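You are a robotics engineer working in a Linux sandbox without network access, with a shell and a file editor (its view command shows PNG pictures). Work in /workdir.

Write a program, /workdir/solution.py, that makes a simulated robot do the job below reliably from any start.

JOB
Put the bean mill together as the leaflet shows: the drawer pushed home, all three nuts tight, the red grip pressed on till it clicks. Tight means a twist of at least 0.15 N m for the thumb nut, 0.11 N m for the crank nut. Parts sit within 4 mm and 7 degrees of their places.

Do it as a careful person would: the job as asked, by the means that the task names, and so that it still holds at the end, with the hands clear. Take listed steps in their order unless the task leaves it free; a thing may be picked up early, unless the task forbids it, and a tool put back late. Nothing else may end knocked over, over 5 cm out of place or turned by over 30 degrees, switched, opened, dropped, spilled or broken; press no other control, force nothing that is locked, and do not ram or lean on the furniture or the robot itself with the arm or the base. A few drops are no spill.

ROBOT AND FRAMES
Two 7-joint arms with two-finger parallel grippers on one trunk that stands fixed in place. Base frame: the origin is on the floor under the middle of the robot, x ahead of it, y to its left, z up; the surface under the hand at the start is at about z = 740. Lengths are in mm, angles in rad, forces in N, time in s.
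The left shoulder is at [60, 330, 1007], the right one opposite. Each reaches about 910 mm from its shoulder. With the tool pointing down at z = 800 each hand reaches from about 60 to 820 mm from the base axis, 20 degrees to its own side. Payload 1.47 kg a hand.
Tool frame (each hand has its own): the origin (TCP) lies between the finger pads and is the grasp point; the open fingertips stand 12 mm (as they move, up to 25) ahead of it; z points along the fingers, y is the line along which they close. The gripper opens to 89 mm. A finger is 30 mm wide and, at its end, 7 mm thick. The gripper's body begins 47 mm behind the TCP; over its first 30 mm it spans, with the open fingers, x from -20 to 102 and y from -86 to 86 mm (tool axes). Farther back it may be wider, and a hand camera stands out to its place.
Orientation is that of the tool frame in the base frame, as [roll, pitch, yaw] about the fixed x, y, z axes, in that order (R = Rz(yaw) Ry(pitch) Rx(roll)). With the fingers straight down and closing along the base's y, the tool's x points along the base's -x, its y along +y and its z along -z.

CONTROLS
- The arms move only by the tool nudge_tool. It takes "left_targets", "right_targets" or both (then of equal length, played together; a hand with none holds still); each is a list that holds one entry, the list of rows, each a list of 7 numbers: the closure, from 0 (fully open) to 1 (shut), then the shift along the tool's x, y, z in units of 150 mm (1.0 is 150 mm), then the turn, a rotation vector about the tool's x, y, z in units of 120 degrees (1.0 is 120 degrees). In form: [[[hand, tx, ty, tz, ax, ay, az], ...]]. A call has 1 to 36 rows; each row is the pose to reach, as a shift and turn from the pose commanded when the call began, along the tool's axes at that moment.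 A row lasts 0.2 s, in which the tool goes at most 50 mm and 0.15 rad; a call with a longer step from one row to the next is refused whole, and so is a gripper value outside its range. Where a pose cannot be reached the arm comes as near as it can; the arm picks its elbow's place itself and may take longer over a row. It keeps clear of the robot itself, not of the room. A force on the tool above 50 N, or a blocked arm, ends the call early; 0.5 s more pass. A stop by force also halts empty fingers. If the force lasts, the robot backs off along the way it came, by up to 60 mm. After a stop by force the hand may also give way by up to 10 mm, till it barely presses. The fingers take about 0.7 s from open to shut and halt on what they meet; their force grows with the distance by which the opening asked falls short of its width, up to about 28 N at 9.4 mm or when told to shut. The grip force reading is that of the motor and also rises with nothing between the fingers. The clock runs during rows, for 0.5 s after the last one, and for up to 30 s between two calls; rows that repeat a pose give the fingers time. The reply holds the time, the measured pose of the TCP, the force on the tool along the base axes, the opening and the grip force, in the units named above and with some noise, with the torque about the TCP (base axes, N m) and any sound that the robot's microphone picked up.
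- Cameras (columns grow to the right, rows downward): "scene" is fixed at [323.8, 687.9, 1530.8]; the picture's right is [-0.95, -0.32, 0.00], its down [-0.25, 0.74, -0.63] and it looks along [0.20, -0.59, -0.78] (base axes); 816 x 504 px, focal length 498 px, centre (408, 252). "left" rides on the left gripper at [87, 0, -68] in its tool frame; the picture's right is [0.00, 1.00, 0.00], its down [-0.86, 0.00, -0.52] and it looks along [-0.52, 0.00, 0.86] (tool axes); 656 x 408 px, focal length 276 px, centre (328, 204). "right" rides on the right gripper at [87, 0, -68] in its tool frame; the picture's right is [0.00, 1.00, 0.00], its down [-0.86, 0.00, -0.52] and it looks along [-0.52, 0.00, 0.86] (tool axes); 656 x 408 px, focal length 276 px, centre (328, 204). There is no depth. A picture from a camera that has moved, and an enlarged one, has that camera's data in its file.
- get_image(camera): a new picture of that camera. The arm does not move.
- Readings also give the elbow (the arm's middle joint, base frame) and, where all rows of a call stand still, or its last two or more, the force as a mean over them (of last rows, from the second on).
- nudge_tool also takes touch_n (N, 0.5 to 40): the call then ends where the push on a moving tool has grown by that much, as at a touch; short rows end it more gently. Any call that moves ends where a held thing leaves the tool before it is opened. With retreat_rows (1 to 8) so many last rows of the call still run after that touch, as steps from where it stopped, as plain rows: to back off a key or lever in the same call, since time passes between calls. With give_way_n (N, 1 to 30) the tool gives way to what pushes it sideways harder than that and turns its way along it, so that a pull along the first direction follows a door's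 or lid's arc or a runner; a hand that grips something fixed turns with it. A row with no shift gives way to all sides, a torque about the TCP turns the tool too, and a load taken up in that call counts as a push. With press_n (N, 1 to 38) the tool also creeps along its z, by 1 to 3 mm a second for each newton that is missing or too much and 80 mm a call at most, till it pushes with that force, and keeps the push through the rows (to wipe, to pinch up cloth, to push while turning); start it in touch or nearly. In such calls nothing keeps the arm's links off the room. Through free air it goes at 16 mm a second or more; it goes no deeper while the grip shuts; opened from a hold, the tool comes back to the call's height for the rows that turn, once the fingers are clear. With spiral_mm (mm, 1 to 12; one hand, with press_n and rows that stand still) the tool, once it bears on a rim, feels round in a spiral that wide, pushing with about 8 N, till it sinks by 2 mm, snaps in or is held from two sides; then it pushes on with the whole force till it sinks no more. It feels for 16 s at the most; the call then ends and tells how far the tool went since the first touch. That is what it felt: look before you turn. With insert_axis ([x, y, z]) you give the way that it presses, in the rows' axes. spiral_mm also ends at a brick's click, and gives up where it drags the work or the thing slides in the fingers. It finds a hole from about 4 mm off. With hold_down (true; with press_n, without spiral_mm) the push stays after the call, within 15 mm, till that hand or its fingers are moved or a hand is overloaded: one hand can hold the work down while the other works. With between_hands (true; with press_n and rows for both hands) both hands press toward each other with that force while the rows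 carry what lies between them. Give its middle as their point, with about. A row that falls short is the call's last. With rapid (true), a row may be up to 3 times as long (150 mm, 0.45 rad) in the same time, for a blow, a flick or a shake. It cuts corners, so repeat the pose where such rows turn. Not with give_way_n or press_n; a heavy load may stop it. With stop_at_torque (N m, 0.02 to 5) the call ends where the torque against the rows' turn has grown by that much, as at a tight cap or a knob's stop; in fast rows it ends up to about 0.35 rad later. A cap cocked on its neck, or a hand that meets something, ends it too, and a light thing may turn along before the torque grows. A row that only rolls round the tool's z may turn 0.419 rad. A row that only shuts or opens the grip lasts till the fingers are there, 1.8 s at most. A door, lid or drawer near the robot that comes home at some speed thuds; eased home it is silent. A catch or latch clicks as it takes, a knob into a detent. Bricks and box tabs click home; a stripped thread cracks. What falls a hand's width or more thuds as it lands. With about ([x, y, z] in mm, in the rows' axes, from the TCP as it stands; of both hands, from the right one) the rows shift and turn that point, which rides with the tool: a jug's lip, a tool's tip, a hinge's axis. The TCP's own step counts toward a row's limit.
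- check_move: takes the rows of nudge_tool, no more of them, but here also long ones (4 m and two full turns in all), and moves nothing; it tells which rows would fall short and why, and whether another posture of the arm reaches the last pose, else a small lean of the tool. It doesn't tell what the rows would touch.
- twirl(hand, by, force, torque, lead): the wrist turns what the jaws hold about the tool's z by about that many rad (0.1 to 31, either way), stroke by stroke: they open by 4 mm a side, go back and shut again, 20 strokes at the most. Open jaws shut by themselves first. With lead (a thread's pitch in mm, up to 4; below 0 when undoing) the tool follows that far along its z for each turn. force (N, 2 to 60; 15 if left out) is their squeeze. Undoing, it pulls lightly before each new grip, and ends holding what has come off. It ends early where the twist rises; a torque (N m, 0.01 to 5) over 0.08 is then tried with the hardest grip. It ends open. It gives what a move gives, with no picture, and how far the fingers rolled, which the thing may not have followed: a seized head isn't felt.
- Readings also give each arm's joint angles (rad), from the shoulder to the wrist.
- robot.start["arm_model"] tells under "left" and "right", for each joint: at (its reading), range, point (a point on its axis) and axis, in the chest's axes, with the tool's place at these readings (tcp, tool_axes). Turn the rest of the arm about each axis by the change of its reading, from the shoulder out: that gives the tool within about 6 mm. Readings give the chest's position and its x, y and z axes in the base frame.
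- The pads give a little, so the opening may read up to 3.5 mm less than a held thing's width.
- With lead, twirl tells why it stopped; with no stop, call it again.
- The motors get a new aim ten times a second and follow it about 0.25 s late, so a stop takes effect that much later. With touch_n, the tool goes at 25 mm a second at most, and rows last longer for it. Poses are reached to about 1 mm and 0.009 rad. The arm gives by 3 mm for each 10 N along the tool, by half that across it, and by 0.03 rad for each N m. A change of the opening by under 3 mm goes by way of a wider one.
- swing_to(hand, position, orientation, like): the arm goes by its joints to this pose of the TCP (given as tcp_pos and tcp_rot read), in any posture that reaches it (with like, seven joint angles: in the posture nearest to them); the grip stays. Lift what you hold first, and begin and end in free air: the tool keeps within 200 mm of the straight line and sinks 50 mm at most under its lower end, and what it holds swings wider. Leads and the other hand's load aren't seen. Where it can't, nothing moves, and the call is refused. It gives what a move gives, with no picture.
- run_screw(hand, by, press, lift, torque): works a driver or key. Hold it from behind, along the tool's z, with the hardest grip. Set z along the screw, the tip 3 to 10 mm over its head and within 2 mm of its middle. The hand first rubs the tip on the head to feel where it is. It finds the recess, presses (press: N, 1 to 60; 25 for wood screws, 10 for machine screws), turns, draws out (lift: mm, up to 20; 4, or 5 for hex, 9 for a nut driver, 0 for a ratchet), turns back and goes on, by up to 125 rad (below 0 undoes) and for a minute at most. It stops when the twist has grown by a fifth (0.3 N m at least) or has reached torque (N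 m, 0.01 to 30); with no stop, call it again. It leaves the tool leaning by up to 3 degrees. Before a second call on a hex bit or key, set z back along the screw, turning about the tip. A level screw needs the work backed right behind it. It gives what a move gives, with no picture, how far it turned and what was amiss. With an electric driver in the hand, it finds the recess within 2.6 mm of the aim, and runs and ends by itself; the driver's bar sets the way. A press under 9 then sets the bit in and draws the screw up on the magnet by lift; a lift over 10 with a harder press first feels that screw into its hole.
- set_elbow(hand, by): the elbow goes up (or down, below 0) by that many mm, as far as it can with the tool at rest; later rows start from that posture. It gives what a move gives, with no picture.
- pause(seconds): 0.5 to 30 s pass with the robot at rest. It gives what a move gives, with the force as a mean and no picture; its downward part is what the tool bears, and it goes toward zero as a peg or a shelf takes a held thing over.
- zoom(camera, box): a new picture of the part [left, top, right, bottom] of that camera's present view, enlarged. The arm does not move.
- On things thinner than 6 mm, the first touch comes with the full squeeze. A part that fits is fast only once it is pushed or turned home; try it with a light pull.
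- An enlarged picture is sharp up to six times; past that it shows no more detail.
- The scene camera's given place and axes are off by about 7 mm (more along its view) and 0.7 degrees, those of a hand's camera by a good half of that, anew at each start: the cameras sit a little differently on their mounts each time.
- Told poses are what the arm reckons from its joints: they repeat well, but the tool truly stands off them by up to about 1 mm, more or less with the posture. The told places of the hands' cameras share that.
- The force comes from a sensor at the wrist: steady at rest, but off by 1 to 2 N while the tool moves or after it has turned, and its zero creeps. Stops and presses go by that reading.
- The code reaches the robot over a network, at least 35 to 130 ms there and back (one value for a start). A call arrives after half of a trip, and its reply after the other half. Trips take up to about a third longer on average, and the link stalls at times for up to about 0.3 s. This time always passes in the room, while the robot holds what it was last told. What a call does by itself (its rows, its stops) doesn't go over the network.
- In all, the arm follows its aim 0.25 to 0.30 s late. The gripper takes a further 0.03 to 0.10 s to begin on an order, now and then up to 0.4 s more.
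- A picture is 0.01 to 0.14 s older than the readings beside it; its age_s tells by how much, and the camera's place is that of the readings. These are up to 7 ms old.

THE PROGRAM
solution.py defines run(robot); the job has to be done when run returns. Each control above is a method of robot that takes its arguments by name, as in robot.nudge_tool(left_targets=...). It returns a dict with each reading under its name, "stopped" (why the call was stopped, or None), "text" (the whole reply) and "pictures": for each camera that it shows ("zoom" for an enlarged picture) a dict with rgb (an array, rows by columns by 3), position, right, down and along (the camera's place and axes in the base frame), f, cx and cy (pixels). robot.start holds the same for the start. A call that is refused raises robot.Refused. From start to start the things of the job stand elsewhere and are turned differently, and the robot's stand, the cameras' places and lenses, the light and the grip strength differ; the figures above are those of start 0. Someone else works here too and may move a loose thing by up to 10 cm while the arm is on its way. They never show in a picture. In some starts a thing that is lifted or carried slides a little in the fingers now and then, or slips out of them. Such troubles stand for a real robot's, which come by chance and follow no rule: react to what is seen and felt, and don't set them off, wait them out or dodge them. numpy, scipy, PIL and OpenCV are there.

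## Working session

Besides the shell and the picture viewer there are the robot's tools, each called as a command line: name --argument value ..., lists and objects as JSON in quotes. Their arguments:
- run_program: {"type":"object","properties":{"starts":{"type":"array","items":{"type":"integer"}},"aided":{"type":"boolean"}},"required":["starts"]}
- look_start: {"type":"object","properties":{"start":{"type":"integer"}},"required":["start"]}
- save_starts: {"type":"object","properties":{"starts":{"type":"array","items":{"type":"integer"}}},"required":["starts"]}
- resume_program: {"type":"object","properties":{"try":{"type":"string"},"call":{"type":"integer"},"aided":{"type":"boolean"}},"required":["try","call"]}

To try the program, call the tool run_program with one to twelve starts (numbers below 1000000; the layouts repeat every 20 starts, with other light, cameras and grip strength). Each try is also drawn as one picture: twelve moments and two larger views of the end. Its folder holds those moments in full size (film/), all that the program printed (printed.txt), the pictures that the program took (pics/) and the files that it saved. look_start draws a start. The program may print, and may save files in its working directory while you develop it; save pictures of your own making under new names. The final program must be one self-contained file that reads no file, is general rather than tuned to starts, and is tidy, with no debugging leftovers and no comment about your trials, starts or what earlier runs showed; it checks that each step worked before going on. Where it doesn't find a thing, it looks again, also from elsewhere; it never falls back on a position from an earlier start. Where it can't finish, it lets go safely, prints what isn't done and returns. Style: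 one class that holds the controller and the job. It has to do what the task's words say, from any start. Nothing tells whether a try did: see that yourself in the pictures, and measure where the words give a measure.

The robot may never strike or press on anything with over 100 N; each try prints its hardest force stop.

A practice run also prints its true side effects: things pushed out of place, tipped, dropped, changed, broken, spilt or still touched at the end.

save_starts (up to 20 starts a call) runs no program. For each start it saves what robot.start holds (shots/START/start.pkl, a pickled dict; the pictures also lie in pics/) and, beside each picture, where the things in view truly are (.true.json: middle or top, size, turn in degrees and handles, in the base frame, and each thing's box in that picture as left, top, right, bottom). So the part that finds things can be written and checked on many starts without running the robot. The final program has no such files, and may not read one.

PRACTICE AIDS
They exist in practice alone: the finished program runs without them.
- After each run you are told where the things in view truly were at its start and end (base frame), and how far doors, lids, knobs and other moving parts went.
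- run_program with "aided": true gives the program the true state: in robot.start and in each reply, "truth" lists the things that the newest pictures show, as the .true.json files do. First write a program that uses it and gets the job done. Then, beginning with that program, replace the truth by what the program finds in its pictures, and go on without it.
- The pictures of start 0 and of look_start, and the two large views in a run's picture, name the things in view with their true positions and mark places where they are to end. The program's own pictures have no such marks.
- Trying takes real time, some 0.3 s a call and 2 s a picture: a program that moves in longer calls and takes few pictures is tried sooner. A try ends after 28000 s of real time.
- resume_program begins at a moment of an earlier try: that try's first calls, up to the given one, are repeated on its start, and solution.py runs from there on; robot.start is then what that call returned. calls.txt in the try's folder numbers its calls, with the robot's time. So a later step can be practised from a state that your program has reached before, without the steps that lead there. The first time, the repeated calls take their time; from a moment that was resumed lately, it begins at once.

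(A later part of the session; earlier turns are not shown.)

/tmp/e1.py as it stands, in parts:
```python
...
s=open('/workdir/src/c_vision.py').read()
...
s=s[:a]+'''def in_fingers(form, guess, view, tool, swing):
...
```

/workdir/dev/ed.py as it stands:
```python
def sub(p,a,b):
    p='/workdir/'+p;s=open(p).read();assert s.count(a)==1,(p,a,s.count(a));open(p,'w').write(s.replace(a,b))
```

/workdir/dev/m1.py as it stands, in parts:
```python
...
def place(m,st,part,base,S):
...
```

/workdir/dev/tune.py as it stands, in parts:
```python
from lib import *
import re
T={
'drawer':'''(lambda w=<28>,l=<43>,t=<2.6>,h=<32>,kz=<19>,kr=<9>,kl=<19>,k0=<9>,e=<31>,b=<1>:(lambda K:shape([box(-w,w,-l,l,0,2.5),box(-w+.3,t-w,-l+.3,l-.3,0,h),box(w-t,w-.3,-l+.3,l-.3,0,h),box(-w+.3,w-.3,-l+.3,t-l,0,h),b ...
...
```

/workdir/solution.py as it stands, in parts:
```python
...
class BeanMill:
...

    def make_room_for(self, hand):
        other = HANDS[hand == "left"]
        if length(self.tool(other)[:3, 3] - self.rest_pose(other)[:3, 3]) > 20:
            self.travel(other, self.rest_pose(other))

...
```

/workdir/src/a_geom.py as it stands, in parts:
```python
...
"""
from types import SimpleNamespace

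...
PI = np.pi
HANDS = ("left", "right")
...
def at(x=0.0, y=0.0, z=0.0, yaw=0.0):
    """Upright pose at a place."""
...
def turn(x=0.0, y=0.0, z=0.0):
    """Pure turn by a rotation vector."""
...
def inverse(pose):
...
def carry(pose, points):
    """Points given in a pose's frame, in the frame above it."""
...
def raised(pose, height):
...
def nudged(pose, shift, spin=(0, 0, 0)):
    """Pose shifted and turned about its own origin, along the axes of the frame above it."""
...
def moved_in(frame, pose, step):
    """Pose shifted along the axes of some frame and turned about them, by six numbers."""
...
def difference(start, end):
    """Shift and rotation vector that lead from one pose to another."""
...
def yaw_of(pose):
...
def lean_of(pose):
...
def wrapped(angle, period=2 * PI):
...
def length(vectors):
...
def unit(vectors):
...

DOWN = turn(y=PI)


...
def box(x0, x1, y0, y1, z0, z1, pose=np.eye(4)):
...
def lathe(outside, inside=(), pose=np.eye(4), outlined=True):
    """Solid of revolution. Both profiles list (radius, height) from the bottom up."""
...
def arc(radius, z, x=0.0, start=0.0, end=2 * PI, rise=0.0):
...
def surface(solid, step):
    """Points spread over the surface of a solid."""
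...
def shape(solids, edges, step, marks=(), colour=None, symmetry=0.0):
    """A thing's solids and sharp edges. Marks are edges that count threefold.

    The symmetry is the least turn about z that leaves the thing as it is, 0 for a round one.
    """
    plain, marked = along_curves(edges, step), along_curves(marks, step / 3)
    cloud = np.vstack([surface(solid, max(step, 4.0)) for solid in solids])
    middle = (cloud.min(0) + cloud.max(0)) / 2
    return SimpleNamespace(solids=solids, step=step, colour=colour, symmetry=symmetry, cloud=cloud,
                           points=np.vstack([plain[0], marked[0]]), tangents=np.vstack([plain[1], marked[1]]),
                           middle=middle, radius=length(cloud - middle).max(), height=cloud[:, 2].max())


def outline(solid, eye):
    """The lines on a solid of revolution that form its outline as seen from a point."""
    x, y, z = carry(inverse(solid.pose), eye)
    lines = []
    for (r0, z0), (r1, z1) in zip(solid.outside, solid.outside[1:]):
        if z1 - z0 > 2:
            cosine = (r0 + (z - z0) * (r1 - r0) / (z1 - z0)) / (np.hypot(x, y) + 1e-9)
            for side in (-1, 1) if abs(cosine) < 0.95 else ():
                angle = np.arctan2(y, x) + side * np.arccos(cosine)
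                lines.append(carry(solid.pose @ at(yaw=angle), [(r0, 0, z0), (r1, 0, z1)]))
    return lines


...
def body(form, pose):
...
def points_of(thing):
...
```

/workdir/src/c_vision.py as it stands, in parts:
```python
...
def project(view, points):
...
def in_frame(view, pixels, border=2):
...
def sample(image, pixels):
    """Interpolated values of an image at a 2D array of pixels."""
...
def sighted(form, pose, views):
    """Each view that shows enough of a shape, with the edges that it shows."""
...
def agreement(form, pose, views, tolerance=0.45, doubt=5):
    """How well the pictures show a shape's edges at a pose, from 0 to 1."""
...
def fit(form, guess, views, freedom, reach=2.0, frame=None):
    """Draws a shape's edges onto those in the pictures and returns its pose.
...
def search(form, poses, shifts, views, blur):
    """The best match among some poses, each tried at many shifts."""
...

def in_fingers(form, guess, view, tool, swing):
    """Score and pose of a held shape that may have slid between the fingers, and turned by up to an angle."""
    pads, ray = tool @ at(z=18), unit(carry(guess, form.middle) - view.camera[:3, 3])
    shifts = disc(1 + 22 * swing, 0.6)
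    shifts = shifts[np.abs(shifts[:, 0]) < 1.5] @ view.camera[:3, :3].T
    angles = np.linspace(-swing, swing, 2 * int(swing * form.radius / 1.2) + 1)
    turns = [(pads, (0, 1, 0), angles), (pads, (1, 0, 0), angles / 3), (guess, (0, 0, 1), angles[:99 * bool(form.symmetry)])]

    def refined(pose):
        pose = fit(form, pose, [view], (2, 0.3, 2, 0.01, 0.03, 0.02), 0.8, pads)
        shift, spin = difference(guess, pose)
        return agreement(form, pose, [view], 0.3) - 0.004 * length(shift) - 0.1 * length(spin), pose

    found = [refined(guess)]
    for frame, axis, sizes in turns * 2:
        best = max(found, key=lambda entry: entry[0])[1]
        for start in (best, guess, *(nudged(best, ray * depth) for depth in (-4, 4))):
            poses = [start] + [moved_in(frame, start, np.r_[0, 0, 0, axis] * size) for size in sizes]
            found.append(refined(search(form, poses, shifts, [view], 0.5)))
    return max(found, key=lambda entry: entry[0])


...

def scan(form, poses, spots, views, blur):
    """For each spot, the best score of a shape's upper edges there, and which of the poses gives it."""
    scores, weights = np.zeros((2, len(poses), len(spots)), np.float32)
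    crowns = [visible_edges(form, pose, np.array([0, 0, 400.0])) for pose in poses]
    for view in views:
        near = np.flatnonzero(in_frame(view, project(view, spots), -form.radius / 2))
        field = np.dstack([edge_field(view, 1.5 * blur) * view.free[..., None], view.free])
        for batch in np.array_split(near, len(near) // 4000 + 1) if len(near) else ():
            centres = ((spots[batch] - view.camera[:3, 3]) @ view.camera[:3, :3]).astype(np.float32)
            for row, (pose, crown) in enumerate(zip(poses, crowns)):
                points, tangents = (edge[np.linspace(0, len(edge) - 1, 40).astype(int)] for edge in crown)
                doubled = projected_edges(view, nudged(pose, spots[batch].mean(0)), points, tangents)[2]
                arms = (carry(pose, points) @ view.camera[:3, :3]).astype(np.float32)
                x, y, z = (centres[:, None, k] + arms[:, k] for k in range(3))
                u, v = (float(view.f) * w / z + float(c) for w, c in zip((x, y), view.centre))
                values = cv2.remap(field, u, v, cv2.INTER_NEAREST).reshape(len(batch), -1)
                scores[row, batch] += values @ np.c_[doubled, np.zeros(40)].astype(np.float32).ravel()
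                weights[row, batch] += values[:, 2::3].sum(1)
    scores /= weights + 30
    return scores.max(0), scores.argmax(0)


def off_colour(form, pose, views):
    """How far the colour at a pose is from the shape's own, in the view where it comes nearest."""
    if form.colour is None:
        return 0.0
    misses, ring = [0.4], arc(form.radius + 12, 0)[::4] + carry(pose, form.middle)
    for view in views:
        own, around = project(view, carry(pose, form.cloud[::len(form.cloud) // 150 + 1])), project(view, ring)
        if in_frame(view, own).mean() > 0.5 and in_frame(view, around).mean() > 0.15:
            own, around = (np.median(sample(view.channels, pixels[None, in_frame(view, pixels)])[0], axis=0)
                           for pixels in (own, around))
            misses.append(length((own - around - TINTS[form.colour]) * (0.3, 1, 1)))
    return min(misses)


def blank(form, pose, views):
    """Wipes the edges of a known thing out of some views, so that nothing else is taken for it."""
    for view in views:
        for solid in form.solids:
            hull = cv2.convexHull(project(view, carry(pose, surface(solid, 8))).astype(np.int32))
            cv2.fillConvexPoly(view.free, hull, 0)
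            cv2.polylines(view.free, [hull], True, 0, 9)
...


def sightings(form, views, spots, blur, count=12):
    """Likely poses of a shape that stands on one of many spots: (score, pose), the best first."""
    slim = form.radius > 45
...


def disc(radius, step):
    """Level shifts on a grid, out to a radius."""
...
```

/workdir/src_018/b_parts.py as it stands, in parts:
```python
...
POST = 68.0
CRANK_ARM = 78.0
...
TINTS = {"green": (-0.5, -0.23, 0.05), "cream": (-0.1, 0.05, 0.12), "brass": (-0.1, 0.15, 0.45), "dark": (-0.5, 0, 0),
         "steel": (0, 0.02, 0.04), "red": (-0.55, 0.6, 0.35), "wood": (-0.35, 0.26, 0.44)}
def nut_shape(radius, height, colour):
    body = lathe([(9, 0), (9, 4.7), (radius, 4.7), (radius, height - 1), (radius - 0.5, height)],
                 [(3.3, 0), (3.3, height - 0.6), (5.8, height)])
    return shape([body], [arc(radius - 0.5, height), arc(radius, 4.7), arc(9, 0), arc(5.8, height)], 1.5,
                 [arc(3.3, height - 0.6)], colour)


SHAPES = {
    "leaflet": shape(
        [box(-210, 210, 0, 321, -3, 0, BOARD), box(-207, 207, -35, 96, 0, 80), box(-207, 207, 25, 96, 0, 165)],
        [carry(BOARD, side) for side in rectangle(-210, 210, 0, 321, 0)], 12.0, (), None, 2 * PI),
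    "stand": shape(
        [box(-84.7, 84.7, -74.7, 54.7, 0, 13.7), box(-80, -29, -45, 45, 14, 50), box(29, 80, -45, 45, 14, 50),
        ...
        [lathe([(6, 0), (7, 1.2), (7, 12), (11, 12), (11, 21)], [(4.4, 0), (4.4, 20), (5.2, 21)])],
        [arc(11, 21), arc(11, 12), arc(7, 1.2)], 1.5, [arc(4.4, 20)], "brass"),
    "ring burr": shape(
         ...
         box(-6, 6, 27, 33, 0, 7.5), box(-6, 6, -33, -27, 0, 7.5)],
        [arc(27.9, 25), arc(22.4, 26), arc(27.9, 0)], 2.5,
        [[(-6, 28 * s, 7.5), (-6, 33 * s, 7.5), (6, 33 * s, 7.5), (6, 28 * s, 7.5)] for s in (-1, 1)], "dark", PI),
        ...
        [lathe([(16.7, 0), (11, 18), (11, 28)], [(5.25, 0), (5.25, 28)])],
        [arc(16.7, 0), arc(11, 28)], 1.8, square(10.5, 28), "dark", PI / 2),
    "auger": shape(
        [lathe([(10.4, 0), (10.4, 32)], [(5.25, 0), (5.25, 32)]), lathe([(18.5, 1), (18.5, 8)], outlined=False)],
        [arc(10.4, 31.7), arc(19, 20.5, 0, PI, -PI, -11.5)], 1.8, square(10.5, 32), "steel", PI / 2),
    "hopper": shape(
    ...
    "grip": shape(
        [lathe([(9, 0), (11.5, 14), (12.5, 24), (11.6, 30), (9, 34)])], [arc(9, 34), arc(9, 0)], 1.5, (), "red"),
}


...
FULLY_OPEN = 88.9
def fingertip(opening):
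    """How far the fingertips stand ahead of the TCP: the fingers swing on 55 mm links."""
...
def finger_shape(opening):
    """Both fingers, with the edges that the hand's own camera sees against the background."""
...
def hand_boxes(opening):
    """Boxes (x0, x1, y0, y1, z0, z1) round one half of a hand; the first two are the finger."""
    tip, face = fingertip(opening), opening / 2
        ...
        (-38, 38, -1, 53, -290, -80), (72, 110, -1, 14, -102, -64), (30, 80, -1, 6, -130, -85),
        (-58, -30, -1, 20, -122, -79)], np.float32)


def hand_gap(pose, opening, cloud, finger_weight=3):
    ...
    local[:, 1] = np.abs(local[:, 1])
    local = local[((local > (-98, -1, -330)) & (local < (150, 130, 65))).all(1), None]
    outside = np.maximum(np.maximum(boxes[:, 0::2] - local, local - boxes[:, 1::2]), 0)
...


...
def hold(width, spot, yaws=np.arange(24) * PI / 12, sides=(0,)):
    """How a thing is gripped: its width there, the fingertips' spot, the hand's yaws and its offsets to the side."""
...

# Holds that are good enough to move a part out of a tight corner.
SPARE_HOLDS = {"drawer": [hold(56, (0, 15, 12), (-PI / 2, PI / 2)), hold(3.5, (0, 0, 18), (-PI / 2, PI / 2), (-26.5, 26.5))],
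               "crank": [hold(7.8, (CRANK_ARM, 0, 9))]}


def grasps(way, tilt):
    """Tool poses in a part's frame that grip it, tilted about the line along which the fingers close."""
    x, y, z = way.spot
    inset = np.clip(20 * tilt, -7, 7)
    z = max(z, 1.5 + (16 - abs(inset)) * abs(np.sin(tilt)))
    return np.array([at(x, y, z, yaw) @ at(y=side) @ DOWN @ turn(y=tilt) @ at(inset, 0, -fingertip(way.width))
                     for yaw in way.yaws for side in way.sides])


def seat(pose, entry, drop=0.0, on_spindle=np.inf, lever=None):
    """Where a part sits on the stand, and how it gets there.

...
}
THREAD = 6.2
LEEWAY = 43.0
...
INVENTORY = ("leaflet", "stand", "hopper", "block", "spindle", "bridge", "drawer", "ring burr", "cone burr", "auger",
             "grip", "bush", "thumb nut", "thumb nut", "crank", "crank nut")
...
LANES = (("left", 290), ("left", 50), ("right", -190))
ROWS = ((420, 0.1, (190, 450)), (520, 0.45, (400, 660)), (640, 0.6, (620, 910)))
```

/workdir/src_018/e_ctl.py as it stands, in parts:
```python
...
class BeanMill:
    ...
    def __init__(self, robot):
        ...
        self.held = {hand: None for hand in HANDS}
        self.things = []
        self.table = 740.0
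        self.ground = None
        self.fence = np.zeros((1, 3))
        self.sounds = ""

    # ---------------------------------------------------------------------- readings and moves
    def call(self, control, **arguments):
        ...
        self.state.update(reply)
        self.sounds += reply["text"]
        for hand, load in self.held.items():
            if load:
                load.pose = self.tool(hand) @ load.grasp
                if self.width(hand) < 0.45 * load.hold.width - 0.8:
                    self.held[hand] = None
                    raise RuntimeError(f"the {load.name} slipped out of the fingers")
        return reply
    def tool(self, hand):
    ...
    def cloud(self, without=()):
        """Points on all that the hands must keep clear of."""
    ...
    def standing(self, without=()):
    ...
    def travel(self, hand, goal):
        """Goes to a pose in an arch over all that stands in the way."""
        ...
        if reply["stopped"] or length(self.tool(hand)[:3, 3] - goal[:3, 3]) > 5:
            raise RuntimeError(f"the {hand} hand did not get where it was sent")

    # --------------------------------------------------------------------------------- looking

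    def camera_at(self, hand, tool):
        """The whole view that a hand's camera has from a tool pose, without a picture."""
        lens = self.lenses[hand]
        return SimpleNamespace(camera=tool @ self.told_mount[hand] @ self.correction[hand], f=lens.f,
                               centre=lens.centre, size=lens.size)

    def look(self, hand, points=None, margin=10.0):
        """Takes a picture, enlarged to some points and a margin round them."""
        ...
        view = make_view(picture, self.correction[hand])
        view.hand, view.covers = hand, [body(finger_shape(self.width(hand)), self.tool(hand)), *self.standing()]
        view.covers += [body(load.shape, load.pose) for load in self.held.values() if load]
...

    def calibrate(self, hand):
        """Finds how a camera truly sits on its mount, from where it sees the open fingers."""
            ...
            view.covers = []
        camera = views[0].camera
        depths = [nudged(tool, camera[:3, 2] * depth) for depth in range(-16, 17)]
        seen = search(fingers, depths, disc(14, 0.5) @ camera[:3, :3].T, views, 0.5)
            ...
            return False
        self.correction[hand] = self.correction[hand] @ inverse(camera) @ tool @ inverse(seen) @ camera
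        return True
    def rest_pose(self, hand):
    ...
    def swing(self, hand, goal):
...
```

View /tmp/a.png

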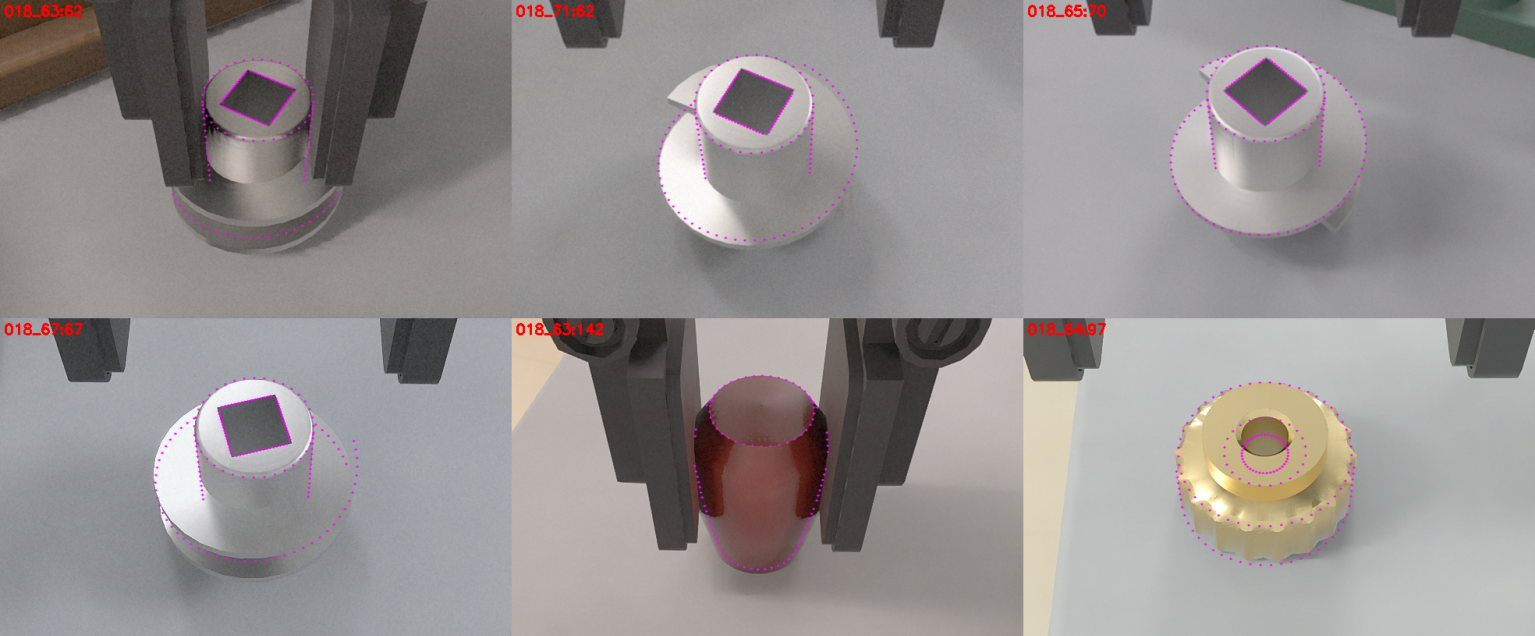

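```bash
cd /workdir && cat > /tmp/e2.py <<'E'
exec(open('/workdir/dev/ed.py').read())
def between(p,a,b,new):
    p='/workdir/'+p;s=open(p).read();i=s.index(a);j=s.index(b,i) if b else len(s);open(p,'w').write(s[:i]+new+s[j:])
# ---- geometry
sub('src/a_geom.py','DOWN = turn(y=PI)\n','UPRIGHT, DOWN = np.eye(4), turn(y=PI)\n')
sub('src/a_geom.py','''def outline(solid, eye):''','''def resting(form, attitude):
    """The pose in which a shape, so turned, rests on level 0 with its middle over the origin."""
    x, y, _ = carry(attitude, form.middle)
    return at(-x, -y, -carry(attitude, form.cloud)[:, 2].min()) @ attitude


def outline(solid, eye):''')
# ---- parts
sub('src/b_parts.py','''    body = lathe([(9, 0), (9, 4.7), (radius, 4.7), (radius, height - 1), (radius - 0.5, height)],
                 [(3.3, 0), (3.3, height - 0.6), (5.8, height)])
    return shape([body], [arc(radius - 0.5, height), arc(radius, 4.7), arc(9, 0), arc(5.8, height)], 1.5,
                 [arc(3.3, height - 0.6)], colour)''','''    solid = lathe([(9, 0), (9, 4.7), (radius, 4.7), (radius, height - 1), (radius - 0.5, height)],
                  [(3.3, 0), (3.3, height - 0.6), (5.8, height)])
    edges = [arc(radius - 0.5, height), arc(radius, 4.7), arc(9, 0), arc(3.5, 0), arc(5.8, height)]
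    return shape([solid], edges, 1.5, [arc(3.3, height - 0.6)], colour)''')
sub('src/b_parts.py','[arc(11, 21), arc(11, 12), arc(7, 1.2)]','[arc(11, 21), arc(11, 12), arc(7, 1.2), arc(4.5, 0)]')
sub('src/b_parts.py','[arc(27.9, 25), arc(22.4, 26), arc(27.9, 0)]','[arc(27.9, 25), arc(22.4, 26), arc(27.9, 0), arc(19.5, 0)]')
sub('src/b_parts.py','[arc(16.7, 0), arc(11, 28)], 1.8,','[arc(16.7, 0), arc(11, 28), *square(10.8, 0)], 1.8,')
sub('src/b_parts.py','square(10.5, 32), "steel", PI / 2)','square(10.5, 32), "steel", 2 * PI)')
sub('src/b_parts.py','''        [lathe([(9, 0), (11.5, 14), (12.5, 24), (11.6, 30), (9, 34)])], [arc(9, 34), arc(9, 0)], 1.5, (), "red"),
}
''','''        [lathe([(9.2, 0), (11.7, 14), (12.7, 24), (11.8, 30), (9.2, 34)])],
        [arc(9.2, 34), arc(9.2, 0), arc(4.2, 0)], 1.5, (), "red"),
}

# How a part lies when it has fallen on its side.
SIDES = {"drawer": turn(y=PI / 2), "bush": turn(y=1.4), "ring burr": turn(y=PI / 2), "spindle": turn(y=PI / 2),
         "cone burr": turn(y=1.77), "auger": turn(y=1.7), "hopper": turn(y=1.26), "bridge": turn(x=PI / 2),
         "thumb nut": turn(y=PI / 2), "crank": turn(x=PI / 2), "crank nut": turn(y=PI / 2), "grip": turn(y=1.47)}

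# Level faces above the table on which a part may land.
LEDGES = {"stand": [box(-82, 82, -47, 47, 62, 62), box(-85, 85, -75, -52, 14, 14)],
          "block": [box(-26, 74, -30, 30, 24, 24)]}
''')
sub('src/b_parts.py','''    """Boxes (x0, x1, y0, y1, z0, z1) round one half of a hand; the first two are the finger."""''',
 '''    """Boxes (x0, x1, y0, y1, z0, z1) round one half of a hand and its wrist; the first two are the finger."""''')
sub('src/b_parts.py','''        (-58, -30, -1, 20, -122, -79)], np.float32)
''','''        (-58, -30, -1, 20, -122, -79), (-90, 90, -1, 90, -300, -200)], np.float32)


def hand_shape(opening):
    """What of a hand stands in the view of its own camera."""
    return shape([box(*row * (1, 1, side, side, 1, 1)) for row in hand_boxes(opening)[:6] for side in (-1, 1)], (), 50)
''')
sub('src/b_parts.py','local > (-98, -1, -330)','local > (-130, -1, -340)')
between('src/b_parts.py','# Holds that are good enough','def grasps','''# Holds that are good enough to move a part out of a tight corner.
SPARE_HOLDS = {
    "drawer": [hold(56, (0, 15, 12), (-PI / 2, PI / 2)), hold(3.5, (0, 0, 18), (-PI / 2, PI / 2), (-26.5, 26.5))],
    "crank": [hold(7.8, (CRANK_ARM, 0, 9))],
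}

# Where a part that has tumbled is gripped: its width, and the levels nearest to its foot and to its top.
WAISTS = {"bush": (22, 12, 19), "ring burr": (60, 10, 18), "spindle": (10, 68, 68), "cone burr": (28, 6, 14),
          "auger": (37, 8, 15), "hopper": (68, 6, 8), "bridge": (21.6, 24, 24), "thumb nut": (25, 6, 13),
          "crank nut": (22, 7, 15), "grip": (24.8, 16, 26)}


''')
between('src/b_parts.py','def seat(','THREAD =','''def turning_grasps(name, inset, depth):
    """Slanting tool poses in a part's frame, by which it can be given a quarter turn from the table to the table."""
    width, low, high = WAISTS[name]
    return np.array([at(0, 0, level, yaw) @ DOWN @ turn(y=side * tilt) @ at(edge, 0, depth - fingertip(width))
                     for slant in (0.57, 0.71, 0.86, 1.0, 1.3) for tilt, level in ((slant, high), (PI - slant, low))
                     for side in (-1, 1) for edge in {-inset, inset} for yaw in np.arange(24) * PI / 12])


def seat(pose, entry, caught, drop=0.0, on_spindle=np.inf, lever=None):
    """Where a part sits on the stand, and how it gets there.

    Heights count from the seat. At the entry the part first meets the mill, once caught it slides home by itself,
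    and at the drop the fingers must let it. Above on_spindle it is threaded over the spindle, which may lean.
    A part with a lever is keyed: a turn moves the key as if it were that far out.
    """
    return SimpleNamespace(pose=pose, entry=entry, caught=caught, drop=drop, on_spindle=on_spindle, lever=lever,
                           square=bool(lever) and on_spindle < 0)


SEATS = {
    "drawer": seat(at(0, -6.5, 15), 0, 0),
    "bush": seat(at(z=50), 12, 6),
    "ring burr": seat(at(z=62), 8, 4, lever=30),
    "spindle": seat(at(z=51), 20, 7),
    "cone burr": seat(at(z=71), 127, 50, 39, -9, 14),
    "auger": seat(at(z=99), 99, 20, 7, -9, 14),
    "hopper": seat(at(z=82), 116, 3.5, 0, 9),
    "bridge": seat(at(z=140), 58, 14, 0, 28, 68),
    "thumb nut": seat(at(POST, 0, 156), 10, 4),
    "crank": seat(at(z=172.2), 26, 4.5, 0, -9, 14),
    "crank nut": seat(at(z=190), 8, 3.5, 0, -9),
    "grip": seat(at(CRANK_ARM, 0, 177), 19, 9),
}
''')
# ---- vision
between('src/c_vision.py','def in_fingers','def scan','''def best_of(found):
    """The entry with the highest score among some of the form (score, pose)."""
    return max(found, key=lambda entry: entry[0])


def in_fingers(form, guess, view, tool, swing):
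    """Score and pose of a held shape that may have slid between the fingers, and turned by up to an angle."""
    pads = tool @ at(z=18) @ turn(y=np.arctan2(*guess[:3, 2] @ tool[:3, (0, 2)]))
    ray = unit(carry(guess, form.middle) - view.camera[:3, 3])
    shifts = disc(1 + 22 * swing, 0.6)
    shifts = shifts[np.abs(shifts[:, 0]) < 1.5] @ view.camera[:3, :3].T
    angles = np.linspace(-swing, swing, 2 * int(swing * form.radius / 1.2) + 1)
    turns = [(pads, (0, 1, 0)), (pads, (0.3, 0, 0)), (guess, (0, 0, 1))][:3 if form.symmetry else 2]

    def refined(pose):
        pose = fit(form, pose, [view], (2, 0.3, 2, 0.01, 0.03, 0.02), 0.8, pads)
        shift, spin = difference(guess, pose)
        return agreement(form, pose, [view], 0.3) - 0.004 * length(shift) - 0.1 * length(spin), pose

    found = [refined(guess)]
    for frame, axis in turns * 2:
        best = best_of(found)[1]
        for start in (best, guess, nudged(best, -4 * ray), nudged(best, 4 * ray)):
            poses = [moved_in(frame, start, np.r_[0, 0, 0, axis] * angle) for angle in angles]
            found.append(refined(search(form, poses, shifts, [view], 0.5)))
    return best_of(found)


def pin_down(form, guess, views):
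    """Score and pose of a shape that lies near a guess, at any slant; it takes views from several sides."""
    chance, found = np.random.default_rng(0), []
    for blurs in ((1.0, 0.6), (3.0, 2.0, 2.0, 1.4, 1.0, 0.6)):
        pose = guess
        for blur in blurs:
            middle = at(*carry(pose, form.middle))
            spins = np.c_[np.zeros((50, 3)), chance.normal(size=(50, 3)) * np.linspace(0, 0.12 * blur, 50)[:, None]]
            shifts = np.vstack([disc(3 * blur, blur) + (0, 0, 2 * blur * level) for level in range(-3, 4)])
            pose = search(form, [moved_in(middle, pose, spin) for spin in spins], shifts, views, 0.6 * blur)
        pose = fit(form, pose, views, (2, 2, 2, 0.1, 0.1, 0.1), 1.5, at(*carry(pose, form.middle)))
        found.append((agreement(form, pose, views, 0.6) - off_colour(form, pose, views), pose))
    return best_of(found)


def yaws(form, step, attitude=UPRIGHT):
    """Turns about the vertical that move no point of a shape farther than the step from one to the next."""
    period = form.symmetry if abs(attitude[2, 2]) > 0.9 else 2 * PI
    count = int(period * length(carry(attitude, form.points - form.middle)[:, :2]).max() / step) + 1
    return wrapped(np.arange(count) / count, 1) * period


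''')
between('src/c_vision.py','def off_colour','def blank','''def off_colour(form, pose, views):
    """How much the colour at a pose differs from the shape's own, in the view where it comes nearest."""
    if form.colour is None:
        return 0.0
    middle, misses = carry(pose, form.middle), [0.4]
    rings = np.vstack([arc(radius, 0)[::4] for radius in (form.radius + 12, form.radius + 50, 130)]) + middle
    for view in views:
        own, around = project(view, carry(pose, form.cloud[::len(form.cloud) // 150 + 1])), project(view, rings)
        if in_frame(view, own).mean() > 0.5 and in_frame(view, around).mean() > 0.1:
            own, around = (np.median(sample(view.channels, pixels[None, in_frame(view, pixels)])[0], axis=0)
                           for pixels in (own, around))
            misses.append(length((own - around - TINTS[form.colour]) * (0.3, 1, 1)))
    return max(min(misses) - 0.08, 0)


''')
between('src/c_vision.py','def sightings','def disc','''def sightings(form, views, spots, blur, attitude=UPRIGHT, count=12):
    """Likely poses of a shape that rests on one of many spots: (score, pose), the best first."""
    slim = form.radius > 45 or abs(attitude[2, 2]) < 0.9
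    poses = [at(yaw=angle) @ resting(form, attitude) for angle in yaws(form, 3.5 * blur if slim else 12, attitude)]
    turns = np.linspace(-2, 2, 5) * blur / form.radius if slim else yaws(form, 4)
    scores, choices = scan(form, poses, spots, views, blur)
    found, top = [(0, np.eye(4))], scores.max()
    for _ in range(count):
        best = scores.argmax()
        if scores[best] < 0.4 * top:
            break
        scores[length(spots - spots[best]) < 8 + 3 * blur] = -1
        guesses = [at(*spots[best], angle) @ poses[choices[best]] for angle in turns]
        if slim:
            guesses += [moved_in(at(*pivot), guess, (0, 0, 0, 0, 0, PI))
                        for guess in guesses for pivot in (guess[:3, 3], spots[best])]
        near = [view for view in views if in_frame(view, project(view, carry(guesses[0], form.points))).mean() > 0.2]
        for group in filter(None, ([view for view in near if view.hand == hand] for hand in HANDS)):
            pose = search(form, guesses, disc(3 * blur, blur / 2), group, blur / 2)
            pose = fit(form, pose, group, (3, 3, 0, 0, 0, 0.03), blur / 2)
            score = agreement(form, pose, group, blur / 2, len(form.points) // 6)
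            found.append((score - off_colour(form, pose, near), pose))
    return sorted(found, key=lambda entry: -entry[0])


''')
# ---- controller
sub('src/e_ctl.py','''        self.things = []
''','''        self.things = []
        self.last_seen = {}
''')
sub('src/e_ctl.py','''        self.sounds = ""
''','''        self.clicked = False
''')
sub('src/e_ctl.py','''        self.sounds += reply["text"]
''','''        for sound in re.findall(r"\\b(snap|click|pop)\\b", reply["text"]):
            self.clicked = sound != "pop"
''')
sub('src/a_geom.py','from types import','import re\nfrom types import')
sub('src/e_ctl.py','''                if self.width(hand) < 0.45 * load.hold.width - 0.8:
                    self.held[hand] = None
''','''                if self.width(hand) < min(0.45 * load.hold.width - 0.8, 4):
                    self.held[hand] = None
                    self.forget(load)
''')
sub('src/e_ctl.py','''            raise RuntimeError(f"the {hand} hand did not get where it was sent")
''','''            raise RuntimeError(f"the {hand} hand did not get where it was sent")
        self.lift_elbow(hand)

    def lift_elbow(self, hand):
        """Brings the elbow back up where it has drifted to the side."""
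        _, pitch, twist = self.state[f"{hand}_joint angles"][:3]
        if abs(np.sin(pitch) * np.sin(twist)) > 0.5:
            self.call("set_elbow", hand=hand, by=200)
''')
sub('src/e_ctl.py','[body(finger_shape(self.width(hand)), self.tool(hand)), *self.standing()]','[body(hand_shape(self.width(hand)), self.tool(hand)), *self.standing()]')
between('src/e_ctl.py','        camera = views[0].camera\n','        self.correction[hand] = self.corr','''        camera, found = views[0].camera, []
        for roll in (-0.014, -0.007, 0, 0.007, 0.014):
            for nearest in range(-21, 21, 7):
                poses = [moved_in(camera, tool, (0, 0, nearest + depth, 0, 0, roll)) for depth in range(7)]
                seen = search(fingers, poses, disc(14, 0.5) @ camera[:3, :3].T, views, 0.5)
                seen = fit(fingers, seen, views, (5, 5, 5, 0.01, 0.01, 0.01), 1.0)
                found.append((agreement(fingers, seen, views, 0.1), seen))
        score, seen = best_of(found)
        if score < least:
            return False
''')
sub('src/e_ctl.py','def calibrate(self, hand):','def calibrate(self, hand, least):')
between('src/e_ctl.py','    def make_room_for',None,'''    def flipped(self, hand):
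        return abs(self.state[f"{hand}_joint angles"][4]) > 1.6

    def rest(self, hand):
        if length(self.tool(hand)[:3, 3] - self.rest_pose(hand)[:3, 3]) > 20:
            self.travel(hand, self.rest_pose(hand))
        if self.flipped(hand) or abs(self.state[f"{hand}_joint angles"][2]) > 1.0:
            self.swing(hand, self.rest_pose(hand))

    def make_room_for(self, hand):
        """Takes the other hand out of the way, and this one out of a posture with the wrist bent the wrong way."""
        self.rest(HANDS[hand == "left"])
        if self.flipped(hand) and not self.held[hand]:
            self.rest(hand)

''')
E
python3 /tmp/e2.py; cat > src/f_find.py <<'E'
    # --------------------------------------------------------------------------------- finding

    def visit(self, hand, x, y, tilt):
        """Takes a hand's camera high above a place."""
        pose = at(x, y, self.table + 345, PI) @ DOWN @ turn(y=tilt)
        self.make_room_for(hand)
        self.asked[hand] = 0 if self.held[hand] else FULLY_OPEN
        self.travel(hand, nudged(pose, (x - (pose @ self.told_mount[hand])[0, 3], 0, 0)))

    def survey(self, offset):
        """Pictures of the whole table, from stations moved to the side by an offset."""
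        views = []
        for number, (hand, y) in enumerate(LANES):
            for x, tilt, stretch in ROWS[::(-1) ** number]:
                self.visit(hand, x, y + offset, tilt)
                for side in (-1, 1):
                    corners = [(a, y + offset + side * b, self.table + 10) for a in stretch for b in (-50, 330)]
                    views.append(self.look(hand, corners, 0))
        return views

    def views_of(self, point, margin):
        """Pictures of what lies around a point, from three sides."""
        hand, x, views = HANDS[int(point[1] < 0)], np.clip(point[0] + 40, 420, 640), []
        tilt = np.clip(0.42 + np.arctan2(point[0] - x, self.table + 420 - point[2]), 0.1, 0.6)
        for y in sorted(np.clip(point[1], -330, 330) + (-110, 0, 110), reverse=self.tool(hand)[1, 3] > point[1]):
            self.visit(hand, x, y, tilt)
            views.append(self.look(hand, [point], margin))
        return views

    def missing(self):
        names = list(INVENTORY)
        for thing in self.things:
            names.remove(thing.name)
        return names

    def add(self, name, pose):
        thing = SimpleNamespace(name=name, shape=SHAPES[name], pose=pose, home=pose[:3, 3], fitted=False)
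        self.things.insert(0, thing)
        return thing

    def forget(self, thing):
        self.last_seen[thing.name] = thing.pose
        self.things = [other for other in self.things if other is not thing]

    def stands(self, pose):
        return lean_of(pose) < 0.08 and abs(pose[2, 3] - self.table) < 5

    def spots(self, step, ledges):
        """A grid of places on the free table and, if asked, on the ledges above it."""
        grid = np.mgrid[150:1000:step, -500:600:step, self.table:self.table + 1].reshape(3, -1).T
        grid = grid[cKDTree(self.cloud()[:, :2]).query(grid[:, :2], distance_upper_bound=9)[0] > 8]
        return np.vstack([grid] + [carry(thing.pose, np.unique(surface(ledge, step), axis=0))
                                   for thing in self.things for ledge in LEDGES.get(thing.name, ()) if ledges])

    def recognise(self, views):
        """Finds the things as they are laid out, upright on the table, the most striking first."""
        for name in self.missing():
            form = SHAPES[name]
            if name == "spindle":
                holes = [raised(thing.pose, 4) for thing in self.things if thing.name == "block"]
                score, pose = (1, holes[0]) if holes else (0, None)
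            else:
                score, pose = sightings(form, views, self.spots(1.7 * form.blur, False), form.blur)[0]
            if score > (0.25 if form.radius < 20 else 0.33):
                blank(form, self.add(name, pose).pose, views)

    def clues(self, name, views, spots, count):
        """Poses in which a lost thing may rest on some spots, or below where it was last seen; the best first."""
        form = SHAPES[name]
        attitudes = (UPRIGHT, SIDES[name], DOWN) if name in SIDES else (UPRIGHT,)
        found = [entry for attitude in ((SIDES[name],) if name == "spindle" else attitudes)
                 for entry in sightings(form, views, spots, form.blur, attitude, count)]
        above = [self.last_seen[name]] if name in self.last_seen else []
        above += [raised(thing.pose, 4) for thing in self.things if (name, thing.name) == ("spindle", "block")]
        for pose in above:
            falls = [raised(pose, -depth) for depth in np.arange(-3, pose[2, 3] - self.table + 3, 3)]
            pose = search(form, falls or [pose], disc(8, 1), views, form.blur / 2)
            found.append((agreement(form, pose, views, form.blur / 2) + 0.05, pose))
        return [pose for score, pose in sorted(found, key=lambda entry: -entry[0]) if score > 0.12]

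    def examine(self, name, guess):
        """Score and pose of a thing near a guess, from a closer look."""
        form = SHAPES[name]
        middle, base = carry(guess, form.middle), carry(guess, form.cloud)[:, 2].min()
        views = self.views_of(middle, form.radius + 25)
        spots = disc(12, 1.7 * form.blur) + (*middle[:2], base)
        return best_of([pin_down(form, pose, views) for pose in (guess, *self.clues(name, views, spots, 1))])

    def find_lost(self, views):
        """Looks for the missing things in some views, however they may lie, and examines what might be them."""
        for thing in self.things:
            if thing.name not in LEDGES:
                blank(thing.shape, thing.pose, views)
        for name in self.missing():
            form, tried = SHAPES[name], []
            for guess in self.clues(name, views, self.spots(1.7 * form.blur, True), 6):
                middle = carry(guess, form.middle)
                if len(tried) < 3 and all(length(middle - other) > 15 for other in tried):
                    tried.append(middle)
                    score, pose = self.examine(name, guess)
                    if score > 0.3:
                        if self.stands(pose) and name != "spindle":
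                            pose = at(*pose[:2, 3], self.table, yaw_of(pose))
                        blank(form, self.add(name, pose).pose, views)
                        break

    def take_stock(self):
        """Calibrates the cameras, finds the things, and notes how far the table is known to be there and free."""
        for hand, y in LANES[::-2]:
            for x, tilt, least in ((560, 0.55, 0.55), (420, 0.1, 0.5), (480, 0.35, 0.35)):
                self.visit(hand, x, y, tilt)
                if self.calibrate(hand, least):
                    break
            else:
                raise RuntimeError(f"the {hand} camera could not be calibrated")
        self.things = []
        self.recognise(self.survey(0))
        for offset in (-60, 60):
            if self.missing():
                self.find_lost(self.survey(offset))
        self.thing("stand")
        points = np.vstack([points_of(thing) for thing in self.things])
        self.ground = ConvexHull(points[points[:, 2] < self.table + 3, :2]).equations
        far, left = points[:, :2].max(0)
        walls = (box(far + 20, far + 20, -700, 700, 0, 400), box(200, far, left + 60, left + 260, 55, 55))
        self.fence = np.vstack([surface(wall, 14) for wall in walls]) + (0, 0, self.table)

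    def thing(self, name, fitted=None):
        """A thing by its name, if asked a fitted or a loose one. One that is lost is looked for."""
        for offset in (30, -60, None):
            for thing in self.things:
                if thing.name == name and fitted in (None, thing.fitted):
                    return thing
            if offset is not None:
                self.find_lost(self.survey(offset))
        raise RuntimeError(f"no {name} is to be found")

    def look_around(self, place):
        """Checks the loose things around a place, and finds those again that have moved."""
        views = self.views_of((*place, self.table + 10), 160)
        for thing in self.standing():
            if not thing.fitted and thing.name != "leaflet" and length(thing.pose[:2, 3] - place) < 140:
                shown = sum(len(edges[0]) for _, edges in sighted(thing.shape, thing.pose, views))
                if not self.refit(thing, views, (3, 3, 0, 0, 0, 0.05), 6, least=0.28):
                    if shown > len(thing.shape.points) / 2:
                        self.forget(thing)
        for view in views:
            view.covers = view.covers[:1] + self.standing()
        self.find_lost(views)

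    def refit(self, thing, views, freedom, radius=0.0, guesses=None, least=0.22):
        """Measures a thing anew and tells whether it is there.

        It is taken to be close to its old pose, unless it is seen clearly better at one of some guesses,
        each shifted by up to a radius.
        """
        form = thing.shape
        poses = [fit(form, thing.pose, views, freedom, 1.0)]
        if radius or guesses:
            guess = search(form, guesses or [thing.pose], disc(radius, 0.6), views, 0.5)
            poses.append(fit(form, guess, views, freedom, 0.8))
        scores = [agreement(form, pose, views) - 0.015 * number for number, pose in enumerate(poses)]
        if max(scores) < least:
            return False
        move = poses[np.argmax(scores)] @ inverse(thing.pose)
        for other in self.things:
            if other is thing or thing.name == "stand" and other.fitted:
                other.pose = move @ other.pose
        return True

E
cat > /tmp/e3.py <<'E'
exec(open('/workdir/dev/ed.py').read())
sub('src/a_geom.py','''    return SimpleNamespace(solids=solids, step=step, colour=colour, symmetry=symmetry, cloud=cloud,
                           points=np.vstack([plain[0], marked[0]]), tangents=np.vstack([plain[1], marked[1]]),
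                           middle=middle, radius=length(cloud - middle).max(), height=cloud[:, 2].max())''','''    radius = length(cloud - middle).max()
    return SimpleNamespace(solids=solids, step=step, colour=colour, symmetry=symmetry, cloud=cloud,
                           points=np.vstack([plain[0], marked[0]]), tangents=np.vstack([plain[1], marked[1]]),
                           middle=middle, radius=radius, height=cloud[:, 2].max(), blur=0.8 + radius / 45)''')
sub('src/a_geom.py','''0 for a round one.
''','''0 for a round one.
    The blur is how coarsely it is looked for.
''')
E
python3 /tmp/e3.py; cat >> dev/ed.py <<'E'
def between(p,a,b,new):
    p='/workdir/'+p;s=open(p).read();i=s.index(a);j=s.index(b,i) if b else len(s);open(p,'w').write(s[:i]+new+s[j:])
E
grep -h -o 'heard: [a-z, ]*' runs/018_*/log.txt | sort | uniq -c
```

```text
      1 heard: pop
      4 heard: snap
      1 heard: thudTraceback (most recent call last):
  File "/tmp/e2.py", line 234, in <module>
    between('src/e_ctl.py','    def make_room_for',None,'''    def flipped(self, hand):
    ~~~~~~~^^^^^^^^^^^^^^^^^^^^^^^^^^^^^^^^^^^^^^^^^^^^^^^^^^^^^^^^^^^^^^^^^^^^^^^^^^^^
            return abs(self.state[f"{hand}_joint angles"][4]) > 1.6
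            ^^^^^^^^^^^^^^^^^^^^^^^^^^^^^^^^^^^^^^^^^^^^^^^^^^^^^^^
    ...<12 lines>...
    
    
    ''')
    ^^^^
  File "/tmp/e2.py", line 3, in between
    p='/workdir/'+p;s=open(p).read();i=s.index(a);j=s.index(b,i) if b else len(s);open(p,'w').write(s[:i]+new+s[j:])
                                       ~~~~~~~^^^
ValueError: substring not found
```

```bash
cd /workdir && tail -30 src/e_ctl.py; head -12 src_018/f_find.py
```

```text
        camera, found = views[0].camera, []
        for roll in (-0.014, -0.007, 0, 0.007, 0.014):
            for nearest in range(-21, 21, 7):
                poses = [moved_in(camera, tool, (0, 0, nearest + depth, 0, 0, roll)) for depth in range(7)]
                seen = search(fingers, poses, disc(14, 0.5) @ camera[:3, :3].T, views, 0.5)
                seen = fit(fingers, seen, views, (5, 5, 5, 0.01, 0.01, 0.01), 1.0)
                found.append((agreement(fingers, seen, views, 0.1), seen))
        score, seen = best_of(found)
        if score < least:
            return False
        self.correction[hand] = self.correction[hand] @ inverse(camera) @ tool @ inverse(seen) @ camera
        return True

    def rest_pose(self, hand):
        shoulder = self.arms[hand].points[0]
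        side = np.sign(shoulder[1])
        return at(shoulder[0] + 290, shoulder[1] + 110 * side, self.table + 340, PI) @ DOWN

    def unfold(self):
        """Moves both hands aside and up, into the elbow-up posture that all planning assumes."""
        for hand in HANDS:
            self.shift(hand, self.rest_pose(hand)[:3, 3] - self.tool(hand)[:3, 3])
        for hand in HANDS:
            self.swing(hand, self.rest_pose(hand))

    def swing(self, hand, goal):
        self.call("swing_to", hand=hand, position=goal[:3, 3].tolist(),
                  orientation=Rotation.from_matrix(goal[:3, :3]).as_euler("xyz").tolist(),
                  like=postures(self.arms[hand], [goal])[0][0].tolist())

    def make_room_for(self, hand):
        other = HANDS[hand == "left"]
        if length(self.tool(other)[:3, 3] - self.rest_pose(other)[:3, 3]) > 20:
            self.travel(other, self.rest_pose(other))

    # --------------------------------------------------------------------------------- finding

    def visit(self, hand, x, y, tilt):
        """Takes a hand's camera high above a place."""
        pose = at(x, y, self.table + 345, PI) @ DOWN @ turn(y=tilt)
        self.make_room_for(hand)
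        self.asked[hand] = 0 if self.held[hand] else FULLY_OPEN
```

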